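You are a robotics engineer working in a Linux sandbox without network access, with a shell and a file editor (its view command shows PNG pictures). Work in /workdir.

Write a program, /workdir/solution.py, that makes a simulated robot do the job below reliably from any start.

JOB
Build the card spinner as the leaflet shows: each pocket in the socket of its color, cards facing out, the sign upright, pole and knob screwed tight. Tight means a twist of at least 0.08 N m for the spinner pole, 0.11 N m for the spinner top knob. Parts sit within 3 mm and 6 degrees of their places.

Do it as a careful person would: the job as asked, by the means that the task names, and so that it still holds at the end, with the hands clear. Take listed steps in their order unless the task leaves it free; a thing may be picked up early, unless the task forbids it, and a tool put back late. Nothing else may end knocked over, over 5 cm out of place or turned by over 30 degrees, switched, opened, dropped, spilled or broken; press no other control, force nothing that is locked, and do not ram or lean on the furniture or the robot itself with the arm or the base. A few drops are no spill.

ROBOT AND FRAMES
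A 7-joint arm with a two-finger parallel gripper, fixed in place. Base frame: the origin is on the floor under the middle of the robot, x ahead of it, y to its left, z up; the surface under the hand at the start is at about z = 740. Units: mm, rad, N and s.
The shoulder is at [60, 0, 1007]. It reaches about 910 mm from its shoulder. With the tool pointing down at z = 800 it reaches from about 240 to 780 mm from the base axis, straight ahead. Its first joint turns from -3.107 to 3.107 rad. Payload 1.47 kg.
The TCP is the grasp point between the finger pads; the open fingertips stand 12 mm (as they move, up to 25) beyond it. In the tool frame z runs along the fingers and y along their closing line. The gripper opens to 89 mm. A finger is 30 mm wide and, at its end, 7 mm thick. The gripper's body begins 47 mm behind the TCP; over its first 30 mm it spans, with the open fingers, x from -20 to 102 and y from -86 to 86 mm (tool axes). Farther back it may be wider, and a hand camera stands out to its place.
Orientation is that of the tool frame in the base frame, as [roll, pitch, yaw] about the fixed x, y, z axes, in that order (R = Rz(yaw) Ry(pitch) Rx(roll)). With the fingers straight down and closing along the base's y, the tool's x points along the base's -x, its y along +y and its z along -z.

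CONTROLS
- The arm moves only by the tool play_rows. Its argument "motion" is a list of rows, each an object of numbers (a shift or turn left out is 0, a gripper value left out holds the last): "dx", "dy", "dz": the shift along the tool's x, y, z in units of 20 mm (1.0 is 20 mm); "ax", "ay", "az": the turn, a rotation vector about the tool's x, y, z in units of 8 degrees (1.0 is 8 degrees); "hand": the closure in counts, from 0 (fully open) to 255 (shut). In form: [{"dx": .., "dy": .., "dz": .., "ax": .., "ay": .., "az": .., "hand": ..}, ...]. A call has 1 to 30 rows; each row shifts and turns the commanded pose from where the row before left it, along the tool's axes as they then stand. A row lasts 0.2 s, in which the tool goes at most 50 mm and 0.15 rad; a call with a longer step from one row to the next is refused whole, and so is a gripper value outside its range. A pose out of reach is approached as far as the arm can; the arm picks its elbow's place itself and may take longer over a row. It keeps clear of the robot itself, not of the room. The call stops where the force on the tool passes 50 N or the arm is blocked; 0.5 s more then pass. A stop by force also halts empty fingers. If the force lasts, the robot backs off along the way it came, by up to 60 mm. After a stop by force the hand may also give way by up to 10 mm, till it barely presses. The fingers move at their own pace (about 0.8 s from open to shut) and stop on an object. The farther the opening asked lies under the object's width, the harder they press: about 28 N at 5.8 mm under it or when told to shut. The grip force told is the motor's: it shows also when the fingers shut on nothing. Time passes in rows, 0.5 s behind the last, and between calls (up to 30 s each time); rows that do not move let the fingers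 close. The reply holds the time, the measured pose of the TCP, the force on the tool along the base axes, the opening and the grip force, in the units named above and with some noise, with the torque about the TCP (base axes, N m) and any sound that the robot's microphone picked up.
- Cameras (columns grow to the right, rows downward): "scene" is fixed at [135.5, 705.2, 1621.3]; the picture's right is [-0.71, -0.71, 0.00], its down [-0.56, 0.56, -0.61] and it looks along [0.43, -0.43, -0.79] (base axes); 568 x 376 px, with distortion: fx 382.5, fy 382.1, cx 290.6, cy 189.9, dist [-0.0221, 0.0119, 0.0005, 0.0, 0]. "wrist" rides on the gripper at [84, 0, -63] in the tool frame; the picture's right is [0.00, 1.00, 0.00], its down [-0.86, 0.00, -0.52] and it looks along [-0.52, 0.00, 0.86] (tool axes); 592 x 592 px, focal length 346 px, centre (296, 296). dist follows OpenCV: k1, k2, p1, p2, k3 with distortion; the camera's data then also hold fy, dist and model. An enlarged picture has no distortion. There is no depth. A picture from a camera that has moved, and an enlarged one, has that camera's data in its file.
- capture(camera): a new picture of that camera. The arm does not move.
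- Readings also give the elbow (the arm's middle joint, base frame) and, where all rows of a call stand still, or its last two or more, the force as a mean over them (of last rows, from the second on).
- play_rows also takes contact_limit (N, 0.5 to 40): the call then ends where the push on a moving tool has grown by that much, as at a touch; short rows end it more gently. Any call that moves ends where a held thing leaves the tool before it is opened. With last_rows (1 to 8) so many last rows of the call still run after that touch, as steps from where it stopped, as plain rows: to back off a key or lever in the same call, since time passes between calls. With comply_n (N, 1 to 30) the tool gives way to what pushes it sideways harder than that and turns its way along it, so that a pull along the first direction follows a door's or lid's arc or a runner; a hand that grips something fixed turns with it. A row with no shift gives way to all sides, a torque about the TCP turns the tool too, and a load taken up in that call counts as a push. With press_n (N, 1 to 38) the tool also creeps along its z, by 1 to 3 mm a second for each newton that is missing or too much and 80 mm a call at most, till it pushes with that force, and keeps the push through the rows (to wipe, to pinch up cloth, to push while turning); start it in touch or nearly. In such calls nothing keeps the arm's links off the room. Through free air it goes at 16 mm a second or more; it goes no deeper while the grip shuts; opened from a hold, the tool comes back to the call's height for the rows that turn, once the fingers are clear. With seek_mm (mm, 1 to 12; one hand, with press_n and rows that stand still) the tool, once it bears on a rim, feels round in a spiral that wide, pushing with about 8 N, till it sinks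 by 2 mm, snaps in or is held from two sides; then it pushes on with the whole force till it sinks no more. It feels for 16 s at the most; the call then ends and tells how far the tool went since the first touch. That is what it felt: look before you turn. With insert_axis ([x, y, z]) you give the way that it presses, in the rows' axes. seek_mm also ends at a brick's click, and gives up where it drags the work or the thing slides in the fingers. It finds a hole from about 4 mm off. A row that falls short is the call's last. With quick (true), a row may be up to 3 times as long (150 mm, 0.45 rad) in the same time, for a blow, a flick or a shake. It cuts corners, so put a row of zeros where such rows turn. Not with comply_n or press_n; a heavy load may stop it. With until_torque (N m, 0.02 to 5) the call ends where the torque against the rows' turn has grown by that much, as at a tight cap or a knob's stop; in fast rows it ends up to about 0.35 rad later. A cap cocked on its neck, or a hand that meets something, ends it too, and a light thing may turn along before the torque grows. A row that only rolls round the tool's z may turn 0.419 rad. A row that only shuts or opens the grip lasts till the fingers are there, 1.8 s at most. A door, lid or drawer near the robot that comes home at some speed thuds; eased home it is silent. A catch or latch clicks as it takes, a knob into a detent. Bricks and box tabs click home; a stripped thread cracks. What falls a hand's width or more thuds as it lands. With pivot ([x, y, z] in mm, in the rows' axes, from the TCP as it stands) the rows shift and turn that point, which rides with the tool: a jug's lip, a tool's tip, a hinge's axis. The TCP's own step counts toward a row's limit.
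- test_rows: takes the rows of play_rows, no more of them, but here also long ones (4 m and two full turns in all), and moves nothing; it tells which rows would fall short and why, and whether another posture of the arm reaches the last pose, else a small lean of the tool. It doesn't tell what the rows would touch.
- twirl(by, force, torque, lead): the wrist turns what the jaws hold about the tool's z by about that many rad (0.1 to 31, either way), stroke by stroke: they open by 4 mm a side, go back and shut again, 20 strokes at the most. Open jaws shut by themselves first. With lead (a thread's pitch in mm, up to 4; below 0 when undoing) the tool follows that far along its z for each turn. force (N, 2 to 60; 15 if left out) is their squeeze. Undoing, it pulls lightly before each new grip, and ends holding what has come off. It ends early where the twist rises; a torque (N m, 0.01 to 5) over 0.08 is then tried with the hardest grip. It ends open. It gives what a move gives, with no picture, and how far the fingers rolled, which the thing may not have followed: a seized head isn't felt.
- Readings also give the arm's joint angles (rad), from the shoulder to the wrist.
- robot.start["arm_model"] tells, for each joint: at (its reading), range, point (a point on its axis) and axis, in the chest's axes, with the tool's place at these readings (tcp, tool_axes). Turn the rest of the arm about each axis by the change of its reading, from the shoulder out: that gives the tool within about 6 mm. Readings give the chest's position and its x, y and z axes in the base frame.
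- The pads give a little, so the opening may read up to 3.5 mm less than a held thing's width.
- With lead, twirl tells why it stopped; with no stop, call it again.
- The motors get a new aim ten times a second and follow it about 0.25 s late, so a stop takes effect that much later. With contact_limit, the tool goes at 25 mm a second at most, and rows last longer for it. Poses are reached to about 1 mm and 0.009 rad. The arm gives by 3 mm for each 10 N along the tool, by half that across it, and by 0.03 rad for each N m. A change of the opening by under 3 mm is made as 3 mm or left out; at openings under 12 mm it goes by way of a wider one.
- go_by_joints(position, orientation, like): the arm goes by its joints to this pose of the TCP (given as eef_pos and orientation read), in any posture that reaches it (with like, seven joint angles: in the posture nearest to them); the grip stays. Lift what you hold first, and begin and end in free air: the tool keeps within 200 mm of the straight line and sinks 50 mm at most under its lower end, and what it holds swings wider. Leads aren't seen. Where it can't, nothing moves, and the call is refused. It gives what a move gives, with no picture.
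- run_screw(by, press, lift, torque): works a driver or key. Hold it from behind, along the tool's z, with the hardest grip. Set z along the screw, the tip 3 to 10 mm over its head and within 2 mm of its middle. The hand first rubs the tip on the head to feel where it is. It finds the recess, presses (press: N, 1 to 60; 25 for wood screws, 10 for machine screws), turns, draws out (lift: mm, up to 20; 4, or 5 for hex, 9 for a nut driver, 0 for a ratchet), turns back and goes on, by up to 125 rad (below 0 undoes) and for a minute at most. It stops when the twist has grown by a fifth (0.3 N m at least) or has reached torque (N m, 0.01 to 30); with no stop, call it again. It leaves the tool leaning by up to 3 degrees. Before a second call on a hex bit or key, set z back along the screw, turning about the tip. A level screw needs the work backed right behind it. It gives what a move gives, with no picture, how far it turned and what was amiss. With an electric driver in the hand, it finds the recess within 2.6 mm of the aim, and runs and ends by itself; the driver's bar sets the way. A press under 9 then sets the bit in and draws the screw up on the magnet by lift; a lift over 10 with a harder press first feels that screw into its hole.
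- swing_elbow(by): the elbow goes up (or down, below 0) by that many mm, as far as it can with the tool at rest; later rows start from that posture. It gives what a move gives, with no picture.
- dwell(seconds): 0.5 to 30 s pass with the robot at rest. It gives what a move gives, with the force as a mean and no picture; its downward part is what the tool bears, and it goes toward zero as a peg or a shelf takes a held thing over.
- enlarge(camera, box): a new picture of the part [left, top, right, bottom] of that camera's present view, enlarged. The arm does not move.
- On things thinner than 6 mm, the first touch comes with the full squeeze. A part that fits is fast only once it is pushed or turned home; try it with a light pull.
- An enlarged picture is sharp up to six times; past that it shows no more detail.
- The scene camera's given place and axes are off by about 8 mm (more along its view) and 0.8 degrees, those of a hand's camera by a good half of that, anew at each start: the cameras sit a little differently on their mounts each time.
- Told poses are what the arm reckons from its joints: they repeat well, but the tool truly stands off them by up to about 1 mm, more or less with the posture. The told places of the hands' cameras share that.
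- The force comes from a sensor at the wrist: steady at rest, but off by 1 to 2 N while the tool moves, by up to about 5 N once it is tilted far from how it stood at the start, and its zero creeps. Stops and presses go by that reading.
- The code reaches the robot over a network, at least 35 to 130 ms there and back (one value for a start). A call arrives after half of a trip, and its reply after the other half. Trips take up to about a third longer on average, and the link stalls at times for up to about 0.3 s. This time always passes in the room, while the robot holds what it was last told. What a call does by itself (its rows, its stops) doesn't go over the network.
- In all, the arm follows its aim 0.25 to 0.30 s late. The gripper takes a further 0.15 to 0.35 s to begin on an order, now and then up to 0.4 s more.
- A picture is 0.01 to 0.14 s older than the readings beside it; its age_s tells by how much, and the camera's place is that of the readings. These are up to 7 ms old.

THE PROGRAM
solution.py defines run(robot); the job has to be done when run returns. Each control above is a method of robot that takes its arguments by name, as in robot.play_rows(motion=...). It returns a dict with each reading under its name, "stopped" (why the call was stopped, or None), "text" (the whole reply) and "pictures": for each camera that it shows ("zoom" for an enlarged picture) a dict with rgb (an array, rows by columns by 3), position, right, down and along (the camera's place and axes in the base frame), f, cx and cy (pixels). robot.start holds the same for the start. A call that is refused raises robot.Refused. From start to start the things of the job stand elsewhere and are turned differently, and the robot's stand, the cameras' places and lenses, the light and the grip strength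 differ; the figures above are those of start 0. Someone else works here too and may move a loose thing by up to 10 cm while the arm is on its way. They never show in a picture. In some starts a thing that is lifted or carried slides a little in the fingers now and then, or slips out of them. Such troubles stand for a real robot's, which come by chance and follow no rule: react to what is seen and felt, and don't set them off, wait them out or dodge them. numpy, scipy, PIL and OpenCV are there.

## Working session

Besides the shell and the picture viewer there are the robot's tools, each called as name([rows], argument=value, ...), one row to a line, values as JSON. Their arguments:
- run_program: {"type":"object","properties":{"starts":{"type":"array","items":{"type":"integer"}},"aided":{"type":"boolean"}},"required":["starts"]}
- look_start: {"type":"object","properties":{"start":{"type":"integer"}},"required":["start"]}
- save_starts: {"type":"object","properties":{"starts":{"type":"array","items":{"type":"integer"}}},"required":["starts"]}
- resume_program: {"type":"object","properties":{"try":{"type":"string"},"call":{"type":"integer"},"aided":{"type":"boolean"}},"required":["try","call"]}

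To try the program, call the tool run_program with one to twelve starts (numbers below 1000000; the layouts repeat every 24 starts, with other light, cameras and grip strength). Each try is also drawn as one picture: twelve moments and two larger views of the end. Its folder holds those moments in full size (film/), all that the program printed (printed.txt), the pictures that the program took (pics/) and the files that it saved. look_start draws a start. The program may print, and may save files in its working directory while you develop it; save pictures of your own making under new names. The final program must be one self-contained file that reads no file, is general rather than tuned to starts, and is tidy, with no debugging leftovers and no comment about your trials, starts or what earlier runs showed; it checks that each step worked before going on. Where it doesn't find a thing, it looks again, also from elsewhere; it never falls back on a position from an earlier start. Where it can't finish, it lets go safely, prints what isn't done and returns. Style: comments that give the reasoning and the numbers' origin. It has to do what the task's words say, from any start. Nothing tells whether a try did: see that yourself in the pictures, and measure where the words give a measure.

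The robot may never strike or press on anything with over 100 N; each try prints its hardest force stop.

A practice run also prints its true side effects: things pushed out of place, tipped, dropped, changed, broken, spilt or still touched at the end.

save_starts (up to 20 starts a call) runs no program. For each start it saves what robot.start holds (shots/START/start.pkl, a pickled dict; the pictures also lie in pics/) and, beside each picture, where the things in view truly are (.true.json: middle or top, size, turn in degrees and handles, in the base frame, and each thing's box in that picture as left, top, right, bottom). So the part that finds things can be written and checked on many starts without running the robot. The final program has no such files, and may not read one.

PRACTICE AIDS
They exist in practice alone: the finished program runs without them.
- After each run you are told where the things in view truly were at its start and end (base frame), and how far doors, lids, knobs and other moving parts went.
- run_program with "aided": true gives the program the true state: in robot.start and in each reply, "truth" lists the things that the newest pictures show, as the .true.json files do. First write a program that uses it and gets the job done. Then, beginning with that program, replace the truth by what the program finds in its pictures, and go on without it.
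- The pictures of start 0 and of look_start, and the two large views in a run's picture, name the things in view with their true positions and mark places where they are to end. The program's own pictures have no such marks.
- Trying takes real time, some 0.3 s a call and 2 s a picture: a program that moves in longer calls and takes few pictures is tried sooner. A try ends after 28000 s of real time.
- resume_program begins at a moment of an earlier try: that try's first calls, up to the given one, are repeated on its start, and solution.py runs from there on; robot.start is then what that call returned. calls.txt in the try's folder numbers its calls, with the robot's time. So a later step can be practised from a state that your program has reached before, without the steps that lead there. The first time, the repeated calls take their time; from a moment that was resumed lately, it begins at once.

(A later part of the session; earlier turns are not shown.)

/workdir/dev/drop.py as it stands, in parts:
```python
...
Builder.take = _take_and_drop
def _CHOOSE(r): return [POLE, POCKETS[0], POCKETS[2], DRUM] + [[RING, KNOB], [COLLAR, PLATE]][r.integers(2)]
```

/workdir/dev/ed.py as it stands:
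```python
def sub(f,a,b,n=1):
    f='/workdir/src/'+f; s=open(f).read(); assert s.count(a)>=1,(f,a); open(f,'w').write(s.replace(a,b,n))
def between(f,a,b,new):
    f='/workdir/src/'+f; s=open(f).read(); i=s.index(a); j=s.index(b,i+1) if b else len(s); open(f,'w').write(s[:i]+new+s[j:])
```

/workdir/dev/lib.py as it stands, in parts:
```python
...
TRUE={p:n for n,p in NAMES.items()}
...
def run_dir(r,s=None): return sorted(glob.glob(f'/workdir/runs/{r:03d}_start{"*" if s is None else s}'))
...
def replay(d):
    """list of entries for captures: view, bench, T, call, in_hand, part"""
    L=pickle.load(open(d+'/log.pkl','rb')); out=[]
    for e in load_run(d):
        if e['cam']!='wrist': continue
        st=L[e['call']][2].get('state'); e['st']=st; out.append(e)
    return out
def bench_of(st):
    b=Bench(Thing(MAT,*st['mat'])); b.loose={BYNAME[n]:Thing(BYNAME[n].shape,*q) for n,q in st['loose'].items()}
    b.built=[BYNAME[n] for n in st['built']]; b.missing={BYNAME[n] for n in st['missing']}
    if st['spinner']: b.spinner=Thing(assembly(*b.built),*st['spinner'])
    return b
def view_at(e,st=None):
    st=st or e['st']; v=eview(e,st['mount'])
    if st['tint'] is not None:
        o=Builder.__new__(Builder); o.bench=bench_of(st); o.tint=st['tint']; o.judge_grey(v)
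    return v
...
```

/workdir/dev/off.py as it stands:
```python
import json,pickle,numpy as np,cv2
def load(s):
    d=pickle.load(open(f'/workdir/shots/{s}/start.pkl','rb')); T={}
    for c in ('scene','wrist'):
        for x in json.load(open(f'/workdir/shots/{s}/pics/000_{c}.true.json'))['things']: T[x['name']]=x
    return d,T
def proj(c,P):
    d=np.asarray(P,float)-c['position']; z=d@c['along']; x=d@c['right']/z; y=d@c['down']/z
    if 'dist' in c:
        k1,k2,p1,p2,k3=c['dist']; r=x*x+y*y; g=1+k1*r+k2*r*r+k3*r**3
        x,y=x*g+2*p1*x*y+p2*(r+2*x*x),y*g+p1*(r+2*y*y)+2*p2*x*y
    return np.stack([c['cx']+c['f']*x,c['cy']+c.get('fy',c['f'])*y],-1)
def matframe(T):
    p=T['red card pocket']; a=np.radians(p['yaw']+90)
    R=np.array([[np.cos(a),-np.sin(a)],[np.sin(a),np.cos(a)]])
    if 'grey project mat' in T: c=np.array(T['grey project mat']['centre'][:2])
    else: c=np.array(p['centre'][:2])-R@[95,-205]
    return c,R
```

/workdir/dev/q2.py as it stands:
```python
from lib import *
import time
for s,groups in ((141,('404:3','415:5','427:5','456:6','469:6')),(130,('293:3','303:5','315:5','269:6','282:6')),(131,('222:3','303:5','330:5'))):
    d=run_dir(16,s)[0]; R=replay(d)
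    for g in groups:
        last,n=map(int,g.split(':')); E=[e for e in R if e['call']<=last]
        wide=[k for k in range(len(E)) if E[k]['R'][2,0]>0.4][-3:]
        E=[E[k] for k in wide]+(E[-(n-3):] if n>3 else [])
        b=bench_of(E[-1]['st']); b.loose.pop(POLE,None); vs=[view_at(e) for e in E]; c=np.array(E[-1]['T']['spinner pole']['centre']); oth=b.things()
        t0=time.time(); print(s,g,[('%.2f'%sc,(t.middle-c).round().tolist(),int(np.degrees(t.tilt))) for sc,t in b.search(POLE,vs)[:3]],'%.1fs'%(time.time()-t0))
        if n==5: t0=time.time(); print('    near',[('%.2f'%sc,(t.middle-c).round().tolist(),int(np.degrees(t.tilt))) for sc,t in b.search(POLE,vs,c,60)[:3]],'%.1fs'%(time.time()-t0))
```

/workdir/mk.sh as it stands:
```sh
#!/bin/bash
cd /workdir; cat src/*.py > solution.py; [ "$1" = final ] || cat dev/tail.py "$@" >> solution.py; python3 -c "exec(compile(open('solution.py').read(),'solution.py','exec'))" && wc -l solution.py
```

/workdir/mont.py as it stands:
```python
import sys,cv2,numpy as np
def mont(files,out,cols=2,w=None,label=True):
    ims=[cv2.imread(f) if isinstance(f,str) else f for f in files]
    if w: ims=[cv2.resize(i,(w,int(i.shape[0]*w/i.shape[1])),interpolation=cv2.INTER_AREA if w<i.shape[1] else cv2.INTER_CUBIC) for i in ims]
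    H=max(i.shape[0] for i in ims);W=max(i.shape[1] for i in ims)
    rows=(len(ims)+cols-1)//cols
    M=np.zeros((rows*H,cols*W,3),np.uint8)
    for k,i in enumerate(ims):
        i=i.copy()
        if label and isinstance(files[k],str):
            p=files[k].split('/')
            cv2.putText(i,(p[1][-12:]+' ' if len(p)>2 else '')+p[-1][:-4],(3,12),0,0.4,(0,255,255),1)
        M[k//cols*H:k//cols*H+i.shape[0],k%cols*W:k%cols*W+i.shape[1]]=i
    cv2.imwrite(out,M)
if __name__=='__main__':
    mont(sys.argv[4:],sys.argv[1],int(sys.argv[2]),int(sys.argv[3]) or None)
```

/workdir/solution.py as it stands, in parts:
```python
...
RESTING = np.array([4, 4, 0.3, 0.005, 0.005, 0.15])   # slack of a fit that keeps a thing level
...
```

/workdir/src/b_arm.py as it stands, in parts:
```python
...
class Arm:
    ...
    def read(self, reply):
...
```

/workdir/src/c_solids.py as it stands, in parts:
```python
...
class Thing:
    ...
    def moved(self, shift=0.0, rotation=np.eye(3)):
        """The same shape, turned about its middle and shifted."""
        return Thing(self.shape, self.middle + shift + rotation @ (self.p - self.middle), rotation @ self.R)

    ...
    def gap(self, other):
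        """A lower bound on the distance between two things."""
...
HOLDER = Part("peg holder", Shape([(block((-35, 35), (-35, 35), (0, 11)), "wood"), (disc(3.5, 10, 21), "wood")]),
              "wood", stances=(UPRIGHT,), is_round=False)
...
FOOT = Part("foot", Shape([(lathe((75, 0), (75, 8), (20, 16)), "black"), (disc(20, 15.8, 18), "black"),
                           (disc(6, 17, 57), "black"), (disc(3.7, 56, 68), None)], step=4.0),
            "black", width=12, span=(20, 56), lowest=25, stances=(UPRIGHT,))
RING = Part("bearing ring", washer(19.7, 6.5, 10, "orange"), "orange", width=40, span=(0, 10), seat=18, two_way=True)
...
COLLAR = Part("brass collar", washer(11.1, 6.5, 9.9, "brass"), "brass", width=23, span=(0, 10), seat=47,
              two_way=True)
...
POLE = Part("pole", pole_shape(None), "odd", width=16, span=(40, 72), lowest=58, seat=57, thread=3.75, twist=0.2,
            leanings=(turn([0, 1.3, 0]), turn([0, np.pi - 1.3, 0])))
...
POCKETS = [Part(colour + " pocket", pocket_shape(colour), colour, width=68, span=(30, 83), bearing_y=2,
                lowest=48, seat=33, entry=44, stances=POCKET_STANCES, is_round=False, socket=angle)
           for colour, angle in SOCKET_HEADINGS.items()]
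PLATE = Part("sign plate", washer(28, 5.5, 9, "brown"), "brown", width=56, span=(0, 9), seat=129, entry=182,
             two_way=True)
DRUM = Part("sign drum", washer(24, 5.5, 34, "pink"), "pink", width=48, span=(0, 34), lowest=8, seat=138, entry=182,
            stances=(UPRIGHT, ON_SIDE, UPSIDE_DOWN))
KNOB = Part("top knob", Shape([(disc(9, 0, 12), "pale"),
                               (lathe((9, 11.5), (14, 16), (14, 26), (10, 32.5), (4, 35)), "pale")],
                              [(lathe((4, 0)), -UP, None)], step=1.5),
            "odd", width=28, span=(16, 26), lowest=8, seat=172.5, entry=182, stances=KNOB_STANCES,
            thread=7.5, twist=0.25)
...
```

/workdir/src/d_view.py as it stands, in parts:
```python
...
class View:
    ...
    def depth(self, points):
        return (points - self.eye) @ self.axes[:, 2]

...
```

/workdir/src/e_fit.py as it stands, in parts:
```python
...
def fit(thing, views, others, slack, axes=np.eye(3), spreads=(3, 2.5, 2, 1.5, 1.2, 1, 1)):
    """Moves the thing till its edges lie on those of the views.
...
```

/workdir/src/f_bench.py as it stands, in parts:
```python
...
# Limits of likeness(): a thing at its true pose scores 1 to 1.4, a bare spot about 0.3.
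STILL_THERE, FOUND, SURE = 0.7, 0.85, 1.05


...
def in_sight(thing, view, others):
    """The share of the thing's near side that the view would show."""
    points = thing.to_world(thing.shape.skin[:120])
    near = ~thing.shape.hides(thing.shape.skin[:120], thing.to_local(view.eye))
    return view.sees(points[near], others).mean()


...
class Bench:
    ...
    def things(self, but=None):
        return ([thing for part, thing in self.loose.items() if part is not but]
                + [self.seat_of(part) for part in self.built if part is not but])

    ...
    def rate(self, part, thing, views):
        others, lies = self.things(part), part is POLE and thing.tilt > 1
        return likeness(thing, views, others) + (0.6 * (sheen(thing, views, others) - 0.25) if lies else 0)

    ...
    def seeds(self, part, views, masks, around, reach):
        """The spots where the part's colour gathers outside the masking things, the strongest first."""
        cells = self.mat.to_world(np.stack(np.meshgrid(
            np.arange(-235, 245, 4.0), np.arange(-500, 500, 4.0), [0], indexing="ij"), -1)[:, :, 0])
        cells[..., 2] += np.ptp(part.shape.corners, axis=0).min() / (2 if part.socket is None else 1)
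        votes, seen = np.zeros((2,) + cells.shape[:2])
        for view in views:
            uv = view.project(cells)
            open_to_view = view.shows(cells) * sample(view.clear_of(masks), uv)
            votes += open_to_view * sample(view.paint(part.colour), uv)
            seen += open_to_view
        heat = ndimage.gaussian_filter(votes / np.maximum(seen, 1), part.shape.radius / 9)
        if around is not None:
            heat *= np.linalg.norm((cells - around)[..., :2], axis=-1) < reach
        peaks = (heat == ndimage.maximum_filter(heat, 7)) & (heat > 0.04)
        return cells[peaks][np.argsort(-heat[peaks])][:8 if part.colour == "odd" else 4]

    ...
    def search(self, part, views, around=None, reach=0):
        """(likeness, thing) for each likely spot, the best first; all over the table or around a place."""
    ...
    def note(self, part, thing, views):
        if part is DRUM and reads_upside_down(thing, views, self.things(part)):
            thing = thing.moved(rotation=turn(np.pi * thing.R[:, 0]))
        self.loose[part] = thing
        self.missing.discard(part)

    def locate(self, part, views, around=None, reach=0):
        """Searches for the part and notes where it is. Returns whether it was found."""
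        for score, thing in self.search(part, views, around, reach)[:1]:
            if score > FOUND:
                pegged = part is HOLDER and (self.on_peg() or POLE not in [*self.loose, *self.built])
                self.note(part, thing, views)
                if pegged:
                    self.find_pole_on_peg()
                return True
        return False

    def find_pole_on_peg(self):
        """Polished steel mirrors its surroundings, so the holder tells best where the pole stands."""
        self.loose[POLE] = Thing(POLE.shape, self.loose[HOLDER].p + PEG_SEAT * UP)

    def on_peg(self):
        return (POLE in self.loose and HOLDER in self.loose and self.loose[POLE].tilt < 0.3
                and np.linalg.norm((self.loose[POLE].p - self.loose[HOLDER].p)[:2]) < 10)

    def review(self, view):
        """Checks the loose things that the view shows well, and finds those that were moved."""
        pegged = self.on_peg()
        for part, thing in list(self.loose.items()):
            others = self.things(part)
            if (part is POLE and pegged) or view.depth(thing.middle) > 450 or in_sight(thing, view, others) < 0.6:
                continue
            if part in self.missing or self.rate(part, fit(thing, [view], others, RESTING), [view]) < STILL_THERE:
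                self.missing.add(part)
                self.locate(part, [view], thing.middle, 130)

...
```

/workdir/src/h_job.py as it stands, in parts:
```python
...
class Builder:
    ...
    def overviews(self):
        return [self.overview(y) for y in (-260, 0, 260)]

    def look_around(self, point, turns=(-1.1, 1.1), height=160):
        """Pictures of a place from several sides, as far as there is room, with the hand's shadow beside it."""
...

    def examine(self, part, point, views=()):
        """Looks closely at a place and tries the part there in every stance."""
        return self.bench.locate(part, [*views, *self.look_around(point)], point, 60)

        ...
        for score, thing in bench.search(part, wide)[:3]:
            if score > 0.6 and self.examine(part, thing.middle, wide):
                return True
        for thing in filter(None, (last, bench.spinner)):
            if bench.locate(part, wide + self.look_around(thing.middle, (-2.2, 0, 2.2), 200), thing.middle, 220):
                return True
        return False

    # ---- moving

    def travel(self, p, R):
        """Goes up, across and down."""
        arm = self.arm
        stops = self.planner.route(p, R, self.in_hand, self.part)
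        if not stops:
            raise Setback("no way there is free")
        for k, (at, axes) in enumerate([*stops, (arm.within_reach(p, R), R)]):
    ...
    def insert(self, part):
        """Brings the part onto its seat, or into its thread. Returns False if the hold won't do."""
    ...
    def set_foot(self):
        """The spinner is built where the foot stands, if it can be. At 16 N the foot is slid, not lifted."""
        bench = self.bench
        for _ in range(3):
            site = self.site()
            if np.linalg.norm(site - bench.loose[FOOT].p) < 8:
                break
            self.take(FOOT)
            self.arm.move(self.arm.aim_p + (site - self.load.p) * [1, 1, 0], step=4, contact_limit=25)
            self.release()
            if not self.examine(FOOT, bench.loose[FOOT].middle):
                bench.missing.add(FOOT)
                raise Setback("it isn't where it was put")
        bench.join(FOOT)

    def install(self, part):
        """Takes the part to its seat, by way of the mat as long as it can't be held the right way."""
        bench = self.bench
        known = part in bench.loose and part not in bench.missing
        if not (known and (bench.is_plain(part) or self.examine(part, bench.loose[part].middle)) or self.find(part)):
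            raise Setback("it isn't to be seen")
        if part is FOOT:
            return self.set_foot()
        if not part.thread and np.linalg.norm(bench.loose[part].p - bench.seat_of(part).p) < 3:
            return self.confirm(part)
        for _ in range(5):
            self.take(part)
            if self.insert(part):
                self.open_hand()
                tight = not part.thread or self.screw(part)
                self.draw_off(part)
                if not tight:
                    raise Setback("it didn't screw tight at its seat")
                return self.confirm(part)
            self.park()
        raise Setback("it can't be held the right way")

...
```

```bash
cd /workdir && cat > dev/q5.py <<'EOF'
from lib import *
import collections
T=collections.defaultdict(list); F=collections.defaultdict(list); rng=np.random.default_rng(0)
for d in sum([run_dir(int(r)) for r in sys.argv[1].split(',')],[]):
    R=replay(d); low=[]
    for e in R[8::2]:
        st=e['st']
        if not st or st['tint'] is None or st['part']: continue
        b=bench_of(st); v=view_at(e)
        for part,t in b.loose.items():
            x=e['T'].get(TRUE[part]); oth=b.things(part)
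            if part is POLE or x is None or np.linalg.norm(t.middle-x['centre'])>5 or v.depth(t.middle)>450 or in_sight(t,v,oth)<.6: continue
            s=b.rate(part,fit(t,[v],oth,RESTING),[v]); T[part.name].append(s)
            if s<.7: low.append((part.name,e['call'],round(s,2),int(v.depth(t.middle)),round(in_sight(t,v,oth),1)))
            u=t.moved(np.r_[rng.uniform(-90,90,2),0])
            if np.linalg.norm(u.middle-t.middle)>50 and in_sight(u,v,oth)>.6 and min(u.gap(o) for o in oth)>0:
                F[part.name].append(b.rate(part,fit(u,[v],oth,RESTING),[v]))
    print(d[-12:],low)
for k in T: print('%-14s'%k,len(T[k]),'true',np.percentile(T[k],[0,2,10,50]),len(F[k]),'false',np.percentile(F[k] or [0],[50,90,98,100]))
EOF
python3 dev/q5.py 14,15,16
```

```text
/014_start52 []
/014_start72 []
/014_start74 []
/014_start93 []
015_start101 []
015_start103 []
015_start104 []
015_start107 [('sign drum', 362, np.float64(0.69), 263, np.float64(1.0))]
015_start117 []
015_start119 []
/015_start97 []
/015_start99 []
016_start129 []
016_start130 []
016_start131 [('top knob', 69, np.float64(0.64), 392, np.float64(0.7)), ('top knob', 153, np.float64(0.61), 390, np.float64(0.9))]
016_start141 []
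foot           11 true [1.25 1.26 1.28 1.3 ] 8 false [0.28 0.41 0.44 0.45]
green pocket   60 true [0.99 1.02 1.1  1.19] 30 false [0.35 0.46 0.48 0.49]
red pocket     124 true [0.89 0.9  1.09 1.16] 63 false [0.34 0.46 0.57 0.62]
bearing ring   28 true [1.18 1.18 1.22 1.28] 8 false [0.18 0.24 0.24 0.24]
brass collar   46 true [0.77 0.78 0.91 1.25] 27 false [0.09 0.21 0.25 0.26]
sign drum      148 true [0.69 0.88 1.18 1.3 ] 69 false [0.14 0.22 0.27 0.28]
turntable      29 true [1.18 1.2  1.24 1.3 ] 17 false [0.2  0.29 0.32 0.32]
sign plate     160 true [0.87 1.24 1.29 1.36] 83 false [0.15 0.23 0.37 0.43]
yellow pocket  119 true [0.98 1.01 1.08 1.15] 45 false [0.33 0.44 0.48 0.52]
blue pocket    121 true [0.87 1.03 1.11 1.19] 49 false [0.33 0.47 0.54 0.62]
peg holder     167 true [1.   1.1  1.16 1.31] 86 false [0.26 0.4  0.52 0.65]
top knob       136 true [0.61 0.74 0.91 1.1 ] 71 false [0.43 0.53 0.64 0.66]
```

```bash
cd /workdir && python3 - <<'EOF'
import sys; sys.path.insert(0,'dev')
from ed import *
sub('f_bench.py','''        heat = ndimage.gaussian_filter(votes / np.maximum(seen, 1), part.shape.radius / 9)
''','''        heat = votes / np.maximum(seen, 1)
        if part.colour == "odd":
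            # The mat's rim is an odd grey too, but it runs on for far longer than a part.
            rim = np.maximum(ndimage.median_filter(heat, (1, 81)), ndimage.median_filter(heat, (81, 1)))
            heat = np.maximum(heat - rim, 0)
        heat = ndimage.gaussian_filter(heat, part.shape.radius / 9)
''')
sub('f_bench.py','''STILL_THERE, FOUND, SURE = 0.7, 0.85, 1.05
''','''GONE, STILL_THERE, FOUND, SURE = 0.55, 0.7, 0.85, 1.0
''')
between('f_bench.py','    def locate(self','    def find_pole_on_peg','''    def locate(self, part, views, around=None, reach=0, limit=FOUND):
        """Searches for the part and notes where it is if it scores over the limit. Returns that score, or 0."""
        for score, thing in self.search(part, views, around, reach)[:1]:
            if score > limit:
                pegged = part is HOLDER and (self.on_peg() or POLE not in [*self.loose, *self.built])
                self.note(part, thing, views)
                if pegged:
                    self.find_pole_on_peg()
                return score
        return 0

''')
sub('f_bench.py','''[view]) < STILL_THERE:
                self.missing.add(part)
                self.locate(part, [view], thing.middle, 130)''','''[view]) < GONE:
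                self.missing.add(part)
                self.locate(part, [view], thing.middle, 130, SURE)''')
between('h_job.py','    def examine(self','    # ---- moving','''    def examine(self, part):
        """Looks closely at a loose part and tries it there in every stance. Returns whether it was seen."""
        point = self.bench.loose[part].middle
        return self.bench.locate(part, self.look_around(point), point, 60) > 0

    def find(self, part):
        """Looks for a part all over the table, and then from more sides where it may be hidden."""
        bench, best = self.bench, 0
        last = bench.loose.pop(part, None)
        bench.missing.discard(part)
        wide = self.overviews()
        places = [(thing, 60, (-1.1, 1.1), 160) for score, thing in bench.search(part, wide)[:3] if score > GONE]
        places += [(thing, 220, (-2.2, 0, 2.2), 200) for thing in (last, bench.spinner) if thing]
        for thing, reach, turns, height in places:
            views = wide + self.look_around(thing.middle, turns, height)
            # Short of a good match the best one is worth a try, since the fingers will tell.
            best = bench.locate(part, views, thing.middle, reach, best or STILL_THERE + 0.05) or best
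            if best > (FOUND + SURE) / 2:
                break
        return best > 0

''')
sub('h_job.py','self.examine(FOOT, bench.loose[FOOT].middle)','self.examine(FOOT)')
sub('h_job.py','self.examine(part, bench.loose[part].middle)','self.examine(part)')
EOF
grep -n "SURE" src/*.py; python3 dev/q2.py; cat dev/k1.py; python3 dev/k1.py 15 "top knob" 2>&1 | tail -8
```

```text
src/f_bench.py:10:GONE, STILL_THERE, FOUND, SURE = 0.55, 0.7, 0.85, 1.0
src/f_bench.py:257:                self.locate(part, [view], thing.middle, 130, SURE)
src/f_bench.py:277:        if likeness(spinner, views, others) < SURE:
src/h_job.py:116:            if best > (FOUND + SURE) / 2:
141 404:3 [('1.05', [4.0, 2.0, 0.0], 89), ('0.75', [182.0, 75.0, 0.0], 90), ('0.62', [243.0, 185.0, 0.0], 90)] 3.3s
141 415:5 [('0.95', [4.0, 2.0, 0.0], 90), ('0.62', [243.0, 185.0, 0.0], 90), ('0.61', [30.0, -43.0, 55.0], 0)] 4.1s
    near [('0.95', [3.0, 2.0, 0.0], 89), ('0.61', [30.0, -43.0, 55.0], 0), ('0.54', [253.0, 109.0, 112.0], 0)] 2.7s
141 427:5 [('0.90', [3.0, 1.0, 0.0], 90), ('0.63', [242.0, 185.0, 0.0], 90), ('0.58', [260.0, 19.0, 0.0], 89)] 3.6s
    near [('0.90', [3.0, 1.0, 0.0], 90), ('0.55', [27.0, -44.0, 55.0], 0), ('0.54', [253.0, 109.0, 112.0], 0)] 2.2s
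141 456:6 [('1.00', [4.0, 1.0, 0.0], 90), ('0.62', [243.0, 185.0, 0.0], 90), ('0.61', [260.0, 19.0, 0.0], 90)] 6.0s
141 469:6 [('1.03', [4.0, 1.0, 0.0], 89), ('0.67', [175.0, -280.0, 0.0], 90), ('0.67', [-103.0, 141.0, -9.0], 90)] 5.2s
130 293:3 [('1.14', [3.0, 0.0, -0.0], 89), ('0.76', [-100.0, -198.0, -9.0], 90), ('0.73', [104.0, 150.0, -0.0], 89)] 3.3s
130 303:5 [('1.02', [2.0, 1.0, -0.0], 90), ('0.77', [-98.0, -198.0, -9.0], 89), ('0.68', [-98.0, 36.0, -9.0], 89)] 5.7s
    near [('1.08', [3.0, 1.0, -0.0], 90), ('0.58', [9.0, -31.0, 54.0], 0), ('0.56', [114.0, 71.0, 112.0], 0)] 3.3s
130 315:5 [('0.91', [2.0, 1.0, -0.0], 89), ('0.72', [366.0, -138.0, -9.0], 89), ('0.65', [129.0, -8.0, -0.0], 90)] 4.6s
    near [('1.02', [3.0, -2.0, -0.0], 90), ('0.60', [114.0, 71.0, 111.0], 0), ('0.54', [7.0, -24.0, 54.0], 0)] 2.9s
130 269:6 [('0.96', [2.0, 1.0, -0.0], 89), ('0.76', [367.0, -145.0, -9.0], 89), ('0.60', [112.0, 72.0, 111.0], 0)] 7.1s
130 282:6 [('1.04', [2.0, 1.0, -0.0], 90), ('0.72', [-101.0, -187.0, -9.0], 90), ('0.62', [191.0, 93.0, -0.0], 90)] 6.4s
131 222:3 [('0.78', [-3.0, -1.0, -15.0], 89), ('0.76', [205.0, 12.0, -15.0], 90), ('0.72', [-63.0, 36.0, -15.0], 90)] 3.4s
131 303:5 [('0.79', [-4.0, -1.0, -15.0], 90), ('0.74', [210.0, 6.0, -15.0], 89), ('0.71', [246.0, 127.0, -15.0], 90)] 4.4s
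    near [('0.81', [-1.0, -2.0, -15.0], 90), ('0.59', [269.0, 54.0, 96.0], 0), ('0.51', [36.0, -298.0, 51.0], 0)] 3.2s
131 330:5 [('0.81', [-3.0, 2.0, -15.0], 90), ('0.75', [204.0, 13.0, -15.0], 90), ('0.70', [246.0, 127.0, -15.0], 90)] 4.2s
    near [('0.81', [-3.0, 2.0, -15.0], 90), ('0.64', [269.0, 55.0, 96.0], 0), ('0.52', [36.0, -298.0, 51.0], 0)] 3.0s
from lib import *
part=BYNAME[sys.argv[2]]
for d in sum([run_dir(int(r)) for r in sys.argv[1].split(',')],[]):
    R=replay(d); first=[e for e in R if e['st'] and e['st']['tint'] is not None][0]['st']
    fv=[view_at(e,first) for e in R[1:4]]; b=bench_of(first); b.loose.pop(part,None); b.built=[]; b.spinner=None
    c=R[4]['T'].get(TRUE[part]); f=b.search(part,fv)
    print(d[-8:],c and c['tilt'],[('%.2f'%s,int(np.linalg.norm(t.middle-c['centre'])),int(np.degrees(t.tilt))) for s,t in f[:3]])
start101 90 [('1.01', 0, 89), ('0.72', 267, 0), ('0.72', 398, 72)]
start103 90 [('1.02', 0, 89), ('0.75', 66, 72)]
start104 90 [('1.02', 0, 90), ('0.76', 328, 73), ('0.75', 413, 73)]
start107 90 [('1.08', 1, 90), ('0.79', 105, 72)]
start117 90 [('1.08', 0, 90), ('0.74', 275, 0)]
start119 90 [('1.02', 0, 90), ('0.81', 37, 72), ('0.76', 62, 0)]
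_start97 90 [('1.06', 0, 89), ('0.78', 556, 72), ('0.69', 355, 0)]
_start99 90 [('1.09', 0, 90), ('0.65', 136, 0)]
```

```bash
cd /workdir && python3 - <<'EOF'
import sys; sys.path.insert(0,'dev')
from ed import *
sub('f_bench.py','GONE, STILL_THERE, FOUND, SURE = 0.55, 0.7, 0.85, 1.0\n','GONE, STILL_THERE, FOUND, CLEAR, SURE = 0.55, 0.7, 0.85, 0.95, 1.05\n')
sub('f_bench.py','thing.middle, 130, SURE)','thing.middle, 130, CLEAR)')
sub('h_job.py','if best > (FOUND + SURE) / 2:','if best > CLEAR:')
s=open('dev/drop.py').read()
s=s.replace("def _CHOOSE(r): return [POLE, POCKETS[0], POCKETS[2], DRUM] + [[RING, KNOB], [COLLAR, PLATE]][r.integers(2)]","def _CHOOSE(r): return [POCKETS[0], POCKETS[2], DRUM] + [[POLE, KNOB], [POLE, PLATE], [KNOB, RING]][r.integers(3)]")
open('dev/drop.py','w').write(s)
EOF
./mk.sh dev/drop.py
```

```text
1973 solution.py
```

run_program(starts=[141,130,128,132], aided=true)

```text
start 141: the program ran to its end; ended at 810 s after 535 calls; force stops 0; side effects: none; picture: runs/017_start141/film.png
truly, at the start (base frame, mm): spinner foot middle [749.0, 166.0, 783.0], turned -84.0 degrees; bearing ring middle [449.0, 224.0, 754.0], turned -168.0 degrees; spinner turntable middle [704.0, 382.0, 758.0], turned 115.0 degrees; brass collar middle [420.0, 506.0, 754.0], turned -30.0 degrees; red card pocket middle [709.0, -46.0, 791.0], turned -90.0 degrees; yellow card pocket middle [599.0, 8.0, 791.0], turned -90.0 degrees; green card pocket middle [710.0, -161.0, 791.0], turned -90.0 degrees; blue card pocket middle [600.0, -107.0, 791.0], turned -90.0 degrees; sign plate middle [529.0, 181.0, 753.0], turned 58.0 degrees; sign drum middle [674.0, 31.0, 766.0], turned 178.0 degrees; spinner pole middle [505.0, -167.0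, 824.0], turned -90.0 degrees; spinner top knob middle [652.0, -206.0, 763.0], turned -148.0 degrees; pole peg holder middle [505.0, -167.0, 760.0], turned -90.0 degrees
truly, at the end (base frame, mm): spinner foot middle [708.0, 153.0, 783.0], turned -84.0 degrees; spinner turntable middle [708.0, 153.0, 787.0], turned 58.0 degrees; brass collar middle [708.0, 153.0, 801.0], turned -27.0 degrees; red card pocket middle [709.0, -46.0, 791.0], turned -90.0 degrees; yellow card pocket middle [736.0, 200.0, 823.0], turned 148.0 degrees; green card pocket middle [661.0, 183.0, 824.0], turned -122.0 degrees; blue card pocket middle [554.0, 61.0, 783.0], turned 14.0 degrees; sign plate middle [529.0, 181.0, 753.0], turned 58.0 degrees; sign drum middle [674.0, 31.0, 766.0], turned 178.0 degrees; spinner pole middle [708.0, 153.0, 869.0], turned -89.0 degrees; spinner top knob middle [652.0, -206.0, 763.0], turned -148.0 degrees; grey project mat middle [612.0, 158.0, 744.0], turned -90.0 degrees; pole peg holder middle [505.0, -167.0, 760.0], turned -90.0 degrees; card spinner leaflet middle [976.0, 76.0, 873.0], turned -91.0 degrees
bearing ring: it slipped out of the fingers
bearing ring: it slipped out of the fingers
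yellow pocket: it slipped out of the fingers
blue pocket: it slipped out of the fingers
blue pocket: no grasp is free
blue pocket: no grasp is free
blue pocket: no grasp is free
blue pocket: no grasp is free
Not done: blue pocket, red pocket, sign plate, sign drum, top knob
calls 536 real 808 cpu 124

start 130: the program ran to its end; ended at 1574 s after 1024 calls; force stops 0; side effects: none; picture: runs/017_start130/film.png
truly, at the start (base frame, mm): spinner foot middle [625.0, 254.0, 783.0], turned 66.0 degrees; bearing ring middle [444.0, 316.0, 754.0], turned 54.0 degrees; spinner turntable middle [691.0, 521.0, 758.0], turned 128.0 degrees; brass collar middle [427.0, 400.0, 754.0], turned -1.0 degrees; red card pocket middle [727.0, 25.0, 791.0], turned -90.0 degrees; yellow card pocket middle [617.0, 80.0, 791.0], turned -90.0 degrees; green card pocket middle [727.0, -90.0, 791.0], turned -90.0 degrees; blue card pocket middle [617.0, -35.0, 791.0], turned -90.0 degrees; sign plate middle [512.0, 440.0, 753.0], turned 93.0 degrees; sign drum middle [775.0, 293.0, 766.0], turned -133.0 degrees; spinner pole middle [522.0, -95.0, 824.0], turned -90.0 degrees; spinner top knob middle [450.0, 66.0, 763.0], turned 152.0 degrees
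truly, at the end (base frame, mm): spinner foot middle [625.0, 254.0, 783.0], turned 66.0 degrees; spinner turntable middle [625.0, 254.0, 786.0], turned 161.0 degrees; brass collar middle [625.0, 254.0, 801.0], turned -14.0 degrees; red card pocket middle [643.0, 306.0, 824.0], turned 161.0 degrees; yellow card pocket middle [574.0, 272.0, 824.0], turned -109.0 degrees; green card pocket middle [607.0, 203.0, 824.0], turned -19.0 degrees; blue card pocket middle [677.0, 236.0, 824.0], turned 71.0 degrees; sign plate middle [625.0, 254.0, 882.0], turned 76.0 degrees; sign drum middle [625.0, 253.0, 904.0], turned -118.0 degrees; spinner pole middle [625.0, 254.0, 869.0], turned -84.0 degrees; spinner top knob middle [166.0, 32.0, 60.0], turned 149.0 degrees; grey project mat middle [632.0, 230.0, 744.0], turned -90.0 degrees
bearing ring: it slipped out of the fingers
yellow pocket: it slipped out of the fingers
blue pocket: it slipped out of the fingers
sign drum: it slipped out of the fingers
top knob: it isn't to be seen
top knob: it isn't to be seen
top knob: it isn't to be seen
top knob: it isn't to be seen
Not done: top knob
calls 1025 real 1771 cpu 314

start 128: the program ran to its end; ended at 507 s after 306 calls; force stops 0; side effects: none; picture: runs/017_start128/film.png
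truly, at the start (base frame, mm): spinner foot middle [521.0, 167.0, 783.0], turned -21.0 degrees; bearing ring middle [703.0, 229.0, 754.0], turned 83.0 degrees; spinner turntable middle [701.0, 387.0, 758.0], turned -120.0 degrees; brass collar middle [485.0, 315.0, 754.0], turned 67.0 degrees; red card pocket middle [707.0, -44.0, 791.0], turned -91.0 degrees; yellow card pocket middle [598.0, 13.0, 791.0], turned -91.0 degrees; green card pocket middle [705.0, -159.0, 791.0], turned -91.0 degrees; blue card pocket middle [596.0, -102.0, 791.0], turned -91.0 degrees; sign plate middle [437.0, 418.0, 753.0], turned 28.0 degrees; sign drum middle [758.0, 116.0, 766.0], turned -138.0 degrees; spinner pole middle [500.0, -161.0, 824.0], turned -91.0 degrees; spinner top knob middle [745.0, -73.0, 763.0], turned -84.0 degrees; grey project mat middle [615.0, 162.0, 744.0], turned -91.0 degrees; pole peg holder middle [500.0, -161.0, 760.0], turned -91.0 degrees
truly, at the end (base frame, mm): spinner foot middle [521.0, 167.0, 783.0], turned -21.0 degrees; spinner turntable middle [520.0, 167.0, 786.0], turned -115.0 degrees; brass collar middle [521.0, 167.0, 801.0], turned 56.0 degrees; red card pocket middle [707.0, -44.0, 791.0], turned -91.0 degrees; yellow card pocket middle [535.0, -7.0, 783.0], turned 147.0 degrees; green card pocket middle [705.0, -159.0, 791.0], turned -91.0 degrees; blue card pocket middle [596.0, -102.0, 791.0], turned -91.0 degrees; sign plate middle [437.0, 418.0, 753.0], turned 28.0 degrees; sign drum middle [758.0, 116.0, 766.0], turned -138.0 degrees; spinner pole middle [521.0, 167.0, 869.0], turned -66.0 degrees; spinner top knob middle [745.0, -73.0, 763.0], turned -84.0 degrees; grey project mat middle [615.0, 162.0, 744.0], turned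 -91.0 degrees; pole peg holder middle [499.0, -161.0, 760.0], turned -91.0 degrees
bearing ring: it slipped out of the fingers
yellow pocket: it slipped out of the fingers
yellow pocket: no grasp is free
yellow pocket: no grasp is free
yellow pocket: no grasp is free
yellow pocket: no grasp is free
yellow pocket: no grasp is free
Not done: yellow pocket, green pocket, blue pocket, red pocket, sign plate, sign drum, top knob
calls 307 real 497 cpu 79

start 132: the program ran to its end; ended at 1347 s after 1019 calls; force stops 0; side effects: none; picture: runs/017_start132/film.png
truly, at the start (base frame, mm): spinner foot middle [597.0, 160.0, 783.0], turned 88.0 degrees; bearing ring middle [488.0, 272.0, 754.0], turned 5.0 degrees; spinner turntable middle [689.0, 417.0, 758.0], turned 99.0 degrees; brass collar middle [421.0, 438.0, 754.0], turned -113.0 degrees; red card pocket middle [707.0, -25.0, 791.0], turned -90.0 degrees; yellow card pocket middle [597.0, 30.0, 791.0], turned -90.0 degrees; green card pocket middle [707.0, -140.0, 791.0], turned -90.0 degrees; blue card pocket middle [597.0, -85.0, 791.0], turned -90.0 degrees; sign plate middle [472.0, 527.0, 753.0], turned 72.0 degrees; sign drum middle [789.0, 64.0, 766.0], turned -35.0 degrees; spinner pole middle [502.0, -145.0, 824.0], turned -90.0 degrees; spinner top knob middle [528.0, 43.0, 763.0], turned -90.0 degrees; pole peg holder middle [502.0, -145.0, 760.0], turned -90.0 degrees; grey project mat middle [613.0, 180.0, 744.0], turned -90.0 degrees
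truly, at the end (base frame, mm): spinner foot middle [597.0, 160.0, 783.0], turned 88.0 degrees; spinner turntable middle [597.0, 159.0, 786.0], turned 62.0 degrees; brass collar middle [597.0, 160.0, 801.0], turned -117.0 degrees; red card pocket middle [707.0, -25.0, 791.0], turned -90.0 degrees; yellow card pocket middle [464.0, 361.0, 758.0], turned 162.0 degrees; green card pocket middle [707.0, -140.0, 791.0], turned -90.0 degrees; blue card pocket middle [597.0, -85.0, 791.0], turned -90.0 degrees; sign plate middle [472.0, 527.0, 753.0], turned 72.0 degrees; sign drum middle [789.0, 64.0, 766.0], turned -35.0 degrees; spinner pole middle [597.0, 160.0, 869.0], turned -94.0 degrees; spinner top knob middle [528.0, 43.0, 763.0], turned -90.0 degrees; grey project mat middle [613.0, 180.0, 744.0], turned -90.0 degrees
turntable: the fingers met something on the way down
pole: it slipped out of the fingers
yellow pocket: it slipped out of the fingers
yellow pocket: it can't be held the right way
yellow pocket: it can't be held the right way
yellow pocket: it can't be held the right way
yellow pocket: it can't be held the right way
yellow pocket: it can't be held the right way
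Not done: yellow pocket, green pocket, blue pocket, red pocket, sign plate, sign drum, top knob
calls 1020 real 1317 cpu 260
```

```bash
cd /workdir && for s in 141 128; do echo "#### $s"; grep -A14 "DROPPED .*pocket" runs/017_start$s/out.txt | cut -c1-170 | tail -32; done; echo "#### 132"; grep -B6 -A3 "fingers met" runs/017_start132/out.txt | cut -c1-200; grep -A45 "DROPPED .*pocket" runs/017_start132/out.txt | cut -c1-200
```

```text
#### 141
  DROPPED blue pocket #473 t714
blue pocket: it slipped out of the fingers
== blue pocket #475 t716 cpu 101
  search blue pocket 3 views ['1.35', '0.59', '0.55'] err [-0.3 -0.8 -0. ] tilt 90/90 yaw -142.4/14 #485 t727
  search blue pocket 5 views ['1.30', '0.54', '0.53'] err [-0.3 -0.8 -0. ] tilt 90/90 yaw -172.7/14 #493 t740
  find blue pocket True #493 t740
blue pocket: no grasp is free
== blue pocket #495 t750 cpu 110
  search blue pocket 2 views ['1.27', '0.58', '0.54'] err [-0.2 -0.8  0. ] tilt 90/90 yaw -179.9/14 #503 t760
blue pocket: no grasp is free
== blue pocket #505 t765 cpu 114
  search blue pocket 2 views ['1.29', '0.59', '0.51'] err [-0.2 -1.1 -0.1] tilt 90/90 yaw -175.4/14 #513 t775
blue pocket: no grasp is free
== blue pocket #515 t780 cpu 117
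  search blue pocket 2 views ['1.29', '0.56', '0.53'] err [-0.4 -0.9 -0.2] tilt 90/90 yaw -170.9/14 #523 t790
#### 128
  DROPPED yellow pocket #245 t411
yellow pocket: it slipped out of the fingers
== yellow pocket #247 t413 cpu 55
  search yellow pocket 3 views ['1.25', '0.51', '0.48'] err [0.2 0.4 0. ] tilt 90/90 yaw 148.5/147 #256 t422
  search yellow pocket 5 views ['1.27', '0.47', '0.45'] err [ 0.3  0.4 -0. ] tilt 90/90 yaw -111.5/147 #264 t436
  find yellow pocket True #264 t436
yellow pocket: no grasp is free
== yellow pocket #266 t445 cpu 64
  search yellow pocket 2 views ['1.23', '0.51', '0.44'] err [0.5 0.6 0. ] tilt 90/90 yaw -111.7/147 #274 t455
yellow pocket: no grasp is free
== yellow pocket #276 t460 cpu 68
  search yellow pocket 2 views ['1.25', '0.51', '0.45'] err [0.4 0.3 0.1] tilt 90/90 yaw -98.0/147 #284 t470
yellow pocket: no grasp is free
== yellow pocket #286 t476 cpu 72
  search yellow pocket 2 views ['1.26', '0.50', '0.44'] err [ 0.4  0.3 -0.3] tilt 90/90 yaw -85.1/147 #294 t486
#### 132
  confirmed bearing ring err [ 0.  -0.5  0. ] tilt 0/0 #58 t88
== turntable #58 t88 cpu 26
  refine turntable True 1.31 err [ 1.1 -0.  -0.4] tilt 0/0 yaw 99.3/99 #63 t96
  refine turntable True 1.33 err [ 1.1 -0.1 -0.7] tilt 0/0 yaw 99.3/99 #66 t101
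      TRUTH moved spinner turntable [689.0, 417.0, 758.0] -> [636.0, 398.0, 758.0] yaw 99.0 tilt 0
  lower left 8.5 drift [-0.4  0. ] F [-0.1  0.5  1.1] touch #68 t107
turntable: the fingers met something on the way down
== turntable #69 t108 cpu 34
  search turntable 3 views ['1.34', '0.33', '0.32'] err [ 0.5 -0.2  0.1] tilt 0/0 yaw 99.2/99 #80 t121
  search turntable 5 views ['1.35', '0.29'] err [ 0.8 -0.3 -0.2] tilt 0/0 yaw 99.2/99 #90 t134
  DROPPED yellow pocket #337 t609
yellow pocket: it slipped out of the fingers
== yellow pocket #339 t612 cpu 159
  search yellow pocket 3 views ['1.20', '0.60', '0.56'] err [ 0.1 -0.4 -0.5] tilt 97/96 yaw -127.6/-127 #349 t622
  search yellow pocket 5 views ['1.26', '0.57', '0.50'] err [ 0.  -0.2 -0.7] tilt 97/96 yaw -127.3/-127 #359 t635
  find yellow pocket True #359 t635
  refine yellow pocket True 1.36 err [ 0.5 -0.4 -0.9] tilt 97/96 yaw -127.4/-127 #363 t647
  refine yellow pocket True 1.34 err [ 0.6 -0.3 -1.5] tilt 97/96 yaw -127.4/-127 #366 t650
  lower left -0.7 drift [0.1 0.1] F [ 0.  -0.3 -0.3]  #368 t655
  took yellow pocket o 68.0 held [-62.67   0.29  10.88] err [ 1.  -0.4 -1.4] tilt 97/96 yaw -127.4/-127 lean -2 q [ 0.83  0.44  0.04  2.07 -0.08  0.62 -1.54] #372 t658
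  put down False #372 t658
  hold 1.33 (was 1.32) shift [ 0.3  0.  -0.1] turn 0.3 err [ 0.7 -1.  -0.6] tilt 97/97 yaw 161.7/162 #377 t664
  lower left 9.6 drift [0.9 0.1] F [-0.3 -0.4  0.4] touch #379 t667
  put down True #382 t670
  refine yellow pocket True 1.35 err [ 0.3 -0.  -0.8] tilt 97/96 yaw 161.6/162 #386 t674
  refine yellow pocket True 1.33 err [ 0.3 -0.3 -1.4] tilt 96/96 yaw 161.6/162 #389 t677
  lower left 0.7 drift [ 0.3 -0.4] F [-0.1 -0.2 -0.2]  #394 t684
  took yellow pocket o 68.0 held [-62.88   0.11  11.86] err [ 0.1 -0.5 -1.5] tilt 96/96 yaw 161.7/162 lean -2 q [ 0.72  0.58  0.04  1.83 -0.05  0.76 -0.46] #398 t687
  put down False #398 t687
  hold 1.32 (was 1.28) shift [ 0.4 -0.2 -0. ] turn 0.3 err [ 0.4 -1.  -1.5] tilt 97/97 yaw 161.6/162 #402 t690
  lower left 8.9 drift [0.9 0.6] F [-0.1 -0.2 -0.7] touch #404 t694
  put down True #407 t697
  refine yellow pocket True 1.36 err [ 0.7  0.3 -0.7] tilt 97/96 yaw 161.7/162 #411 t701
  refine yellow pocket True 1.31 err [ 0.6  0.2 -1.3] tilt 97/96 yaw 161.7/162 #414 t704
  lower left -0.8 drift [-0.1 -0.5] F [ 0.1 -0.2 -0.2]  #419 t710
  took yellow pocket o 68.0 held [-63.29   0.17  10.86] err [ 0.6 -1.2 -1.3] tilt 96/96 yaw 161.6/162 lean -2 q [ 0.73  0.58  0.02  1.83 -0.04  0.76 -0.47] #423 t714
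  put down False #423 t714
  hold 1.29 (was 1.19) shift [-0.   0.3 -0.3] turn 0.5 err [-0.1 -0.2 -0.6] tilt 96/97 yaw 161.7/162 #427 t716
  lower left 9.4 drift [0.2 0.3] F [-0.1 -0.8  0.2] touch #429 t720
  put down True #432 t723
  refine yellow pocket True 1.34 err [ 0.3 -0.7 -0.7] tilt 97/96 yaw 161.6/162 #436 t727
  refine yellow pocket True 1.32 err [ 0.5 -0.8 -1.4] tilt 97/96 yaw 161.5/162 #439 t730
  lower left -0.2 drift [-0.1 -0.6] F [ 0.3 -0.3 -0.1]  #442 t735
  took yellow pocket o 68.0 held [-63.36   0.68  11.16] err [ 0.4 -1.  -1.4] tilt 96/96 yaw 161.6/162 lean -1 q [ 0.7   0.58  0.06  1.84 -0.07  0.75 -0.45] #448 t739
  put down False #448 t739
  hold 1.32 (was 1.31) shift [-0.1 -0.2  0. ] turn 0.3 err [ 0.3 -0.8 -0.8] tilt 97/97 yaw 161.5/162 #452 t742
  lower left 9.5 drift [-0.4 -0.4] F [ 0.  -0.8  0.2] touch #454 t745
  put down True #457 t748
  refine yellow pocket True 1.35 err [ 0.2  0.3 -0.8] tilt 97/96 yaw 161.8/162 #461 t753
  refine yellow pocket True 1.31 err [ 0.2  0.1 -1.4] tilt 97/96 yaw 161.8/162 #464 t756
  lower left 0.1 drift [-0.3  0.4] F [-0.3 -0.3 -0.5]  #469 t762
  took yellow pocket o 68.0 held [-63.37   0.16  11.52] err [ 0.2 -0.7 -1.4] tilt 96/96 yaw 161.4/162 lean -2 q [ 0.7   0.58  0.06  1.83 -0.07  0.76 -0.45] #474 t766
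  put down False #474 t766
  hold 1.31 (was 1.30) shift [ 0.1 -0.1  0.1] turn 0.2 err [ 0.6 -0.6 -0.9] tilt 97/97 yaw 161.9/162 #478 t769
  lower left 10.1 drift [0.1 0.3] F [ 0.4 -0.4 -0.3] touch #480 t772
  put down True #483 t775
```

```bash
cd /workdir && grep -A32 "DROPPED pole" runs/017_start132/out.txt | cut -c1-200; echo "#### 130"; grep -n "DROPPED\|put down\|confirmed\|TRUTH moved top\|TRUTH moved spinner top" runs/017_start130/out.txt | cut -c1-170;  grep -A12 "== top knob" runs/017_start130/out.txt | head -30 | cut -c1-200
```

```text
  DROPPED pole #190 t278
pole: it slipped out of the fingers
== pole #192 t280 cpu 86
  search pole 3 views ['0.80', '0.74', '0.69'] err [ 0.8 -5.6  0.1] tilt 90/90 #203 t293
  search pole 5 views ['0.86', '0.55', '0.53'] err [1.6 4.3 0. ] tilt 90/90 #213 t305
  search pole 5 views ['0.83', '0.73', '0.71'] err [ 215.6 -284.4    0.1] tilt 90/90 #225 t324
  search pole 5 views ['0.57', '0.55', '0.48'] err [ 442.4 -334.7   -8.9] tilt 90/90 #237 t349
  search pole 6 views ['0.85', '0.78', '0.73'] err [ 4.4  4.2 -0. ] tilt 90/90 #250 t368
  search pole 6 views ['0.81', '0.57', '0.53'] err [32.1 -8.   0. ] tilt 90/90 #263 t408
  find pole True #263 t408
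  refine pole True 0.77 err [ 1.5  4.9 -0. ] tilt 90/90 #267 t436
  refine pole True 0.72 err [ 1.1  5.1 -0. ] tilt 90/90 #270 t438
  lower left 1.7 drift [0.6 0.7] F [-0.3 -0.5  2.8]  #272 t442
      TRUTH moved spinner pole [418.0, 368.0, 757.0] -> [419.0, 374.0, 757.0] yaw -97.0 tilt 90
  took pole o 16.0 held [-68.06  -0.2   51.69] err [ 0.3  0.2 -0. ] tilt 90/90 lean -26 q [ 0.73  0.37  0.17  2.24 -1.05  0.48 -1.26] #278 t446
  hold 0.64 (was 0.59) shift [-0.1 -0.1 -0. ] turn 0.3 err [ 0.6 -1.   0.2] tilt 0/3 #283 t452
  spinner True 1.12 moved [ 0.7 -0.7] err [ 1.5 -1.5] yaw 62.3/62.0 #283 t452
  aim [0.2 0.2] rel err [1.1 0.7]
  hold 0.64 (was 0.63) shift [-0.1 -0.1 -0. ] turn 0.1 err [ 0.4 -1.6  0.5] tilt 0/3 #286 t454
  spinner True 1.16 moved [-0.1 -0.1] err [ 1.5 -1.4] yaw 62.3/62.0 #286 t454
  aim [0.1 0.2] rel err [1.2 1.5]
  lower left 0.8 drift [-1.7 -0.8] F [-3.5 -2.2  1.1] touch #288 t457
  caught True left 0.3 [(894.8, -3.5), (894.8, -3.6)] #291 t462
      #304 twirl [597.2, 159.7, 889.9] F [0.1, 0.1, 0.0] o 24.3 ['fingers rolled: 19.74', 'strokes: 9']
      #305 twirl [597.0, 159.6, 889.7] F [0.0, 0.3, 0.0] o 24.3 ['fingers rolled: 0.506', 'strokes: 2', 'stopped: the twist at the wrist rose to the torque asked for']
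  screw True err [ 0.4  0.2 -0.5] tilt 0/0 #305 t569
  spinner True 1.23 moved [-1.2  0.4] err [ 0.4 -0.8] yaw 62.0/62.0 #308 t571
  seated True 1.03 len 372 off [-0.45  0.36 -0.  ]
  confirmed pole err [ 0.4 -0.8 -0.5] tilt 0/0 #308 t571
== yellow pocket #308 t571 cpu 156
  refine yellow pocket True 1.18 err [ 0.9 -0.1 -0.3] tilt 0/0 yaw -90.1/-90 #312 t576
  refine yellow pocket True 1.18 err [ 0.8  0.1 -0.3] tilt 1/0 yaw -90.2/-90 #315 t578
  lower left 0.5 drift [ 0.4 -0.2] F [0.3 0.2 0.1]  #320 t585
#### 130
40:  confirmed bearing ring err [-1.3  1.2  0. ] tilt 0/0 #103 t144
55:  confirmed turntable err [-0.5  0.8  0.5] tilt 0/0 yaw 159.1/159 #139 t183
71:  confirmed brass collar err [-2.3  0.9 -0. ] tilt 0/0 #186 t237
93:  confirmed pole err [-1.5  0.7 -0.5] tilt 0/0 #237 t442
99:      TRUTH moved spinner top knob [450.0, 66.0, 763.0] -> [360.0, 28.0, 708.0] yaw -14.0 tilt 146
101:      TRUTH moved spinner top knob [360.0, 28.0, 708.0] -> [166.0, 32.0, 60.0] yaw 149.0 tilt 90
103:  DROPPED yellow pocket #262 t478
122:  confirmed yellow pocket err [-1.8  0.5 -0.2] tilt 0/0 yaw -110.8/-111 #319 t547
137:  confirmed green pocket err [-0.6  0.4 -0.2] tilt 0/1 yaw -20.4/-20 #349 t580
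144:  DROPPED blue pocket #371 t606
154:  put down False #413 t667
157:  put down True #423 t679
164:  put down True #449 t711
178:  confirmed blue pocket err [-1.2  0.3 -0.2] tilt 0/0 yaw 70.8/70 #484 t749
191:  confirmed red pocket err [-0.9  0.4 -0.2] tilt 0/0 yaw 160.8/161 #517 t787
215:  confirmed sign plate err [-1.   0.8  0.5] tilt 0/0 #620 t949
221:  DROPPED sign drum #643 t982
240:  confirmed sign drum err [-1.2  1.8  0. ] tilt 0/0 #694 t1045
== top knob #694 t1045 cpu 160
  search top knob 3 views ['0.74', '0.69', '0.68'] err [220.  -61.8 693.9] tilt 73/90 #703 t1054
  search top knob 5 views ['0.63', '0.47'] err [223.3  10.9 693.9] tilt 73/90 #714 t1071
  search top knob 5 views ['0.68', '0.45'] err [717.8 351.4 697.7] tilt 135/90 #725 t1088
  search top knob 5 views ['0.62', '0.55', '0.47'] err [277.3 564.4 703.1] tilt 90/90 #733 t1101
  search top knob 6 views ['0.59', '0.57', '0.56'] err [677.2 217.5 697.7] tilt 135/90 #745 t1119
  find top knob False #745 t1119
top knob: it isn't to be seen
== top knob #746 t1132 cpu 186
  search top knob 3 views ['0.70', '0.70', '0.69'] err [219.5 354.8 693.9] tilt 73/90 #756 t1144
  search top knob 5 views ['0.54', '0.52', '0.52'] err [237.5 340.1 693.9] tilt 73/90 #766 t1156
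  search top knob 5 views ['0.65', '0.62', '0.58'] err [251.   -8.8 694.1] tilt 90/90 #778 t1172
  search top knob 5 views ['0.61', '0.55', '0.46'] err [265.1 545.9 702.9] tilt 73/90 #788 t1190
  search top knob 6 views ['0.61', '0.57', '0.47'] err [240.9 277.3 702.1] tilt 71/90 #800 t1208
  find top knob False #800 t1208
top knob: it isn't to be seen
== top knob #801 t1222 cpu 212
  search top knob 3 views ['0.77', '0.76', '0.71'] err [722.3 303.  693.9] tilt 73/90 #811 t1232
  search top knob 5 views ['0.72', '0.53'] err [717.8 351.  697.7] tilt 135/90 #820 t1246
  search top knob 5 views ['0.59', '0.58', '0.45'] err [237.7 572.6 693.9] tilt 73/90 #828 t1258
  search top knob 5 views ['0.68', '0.62', '0.62'] err [251.3  25.3 694.1] tilt 90/90 #840 t1273
  search top knob 6 views ['0.58', '0.50'] err [237.5 279.5 693.9] tilt 73/90 #853 t1295
  find top knob False #853 t1295
top knob: it isn't to be seen
== top knob #854 t1308 cpu 239
  search top knob 3 views ['0.72', '0.71', '0.69'] err [219.6 113.  693.9] tilt 73/90 #864 t1320
  search top knob 5 views ['0.66', '0.59', '0.49'] err [249.1  47.1 694.1] tilt 90/90 #875 t1336
  search top knob 5 views ['0.68', '0.63', '0.60'] err [251.1  23.5 694.1] tilt 90/90 #887 t1351
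  search top knob 5 views ['0.58', '0.49'] err [237.  575.  693.9] tilt 73/90 #897 t1368
  search top knob 6 views ['0.59', '0.54', '0.52'] err [246.7 284.4 706.5] tilt 138/90 #909 t1385
```

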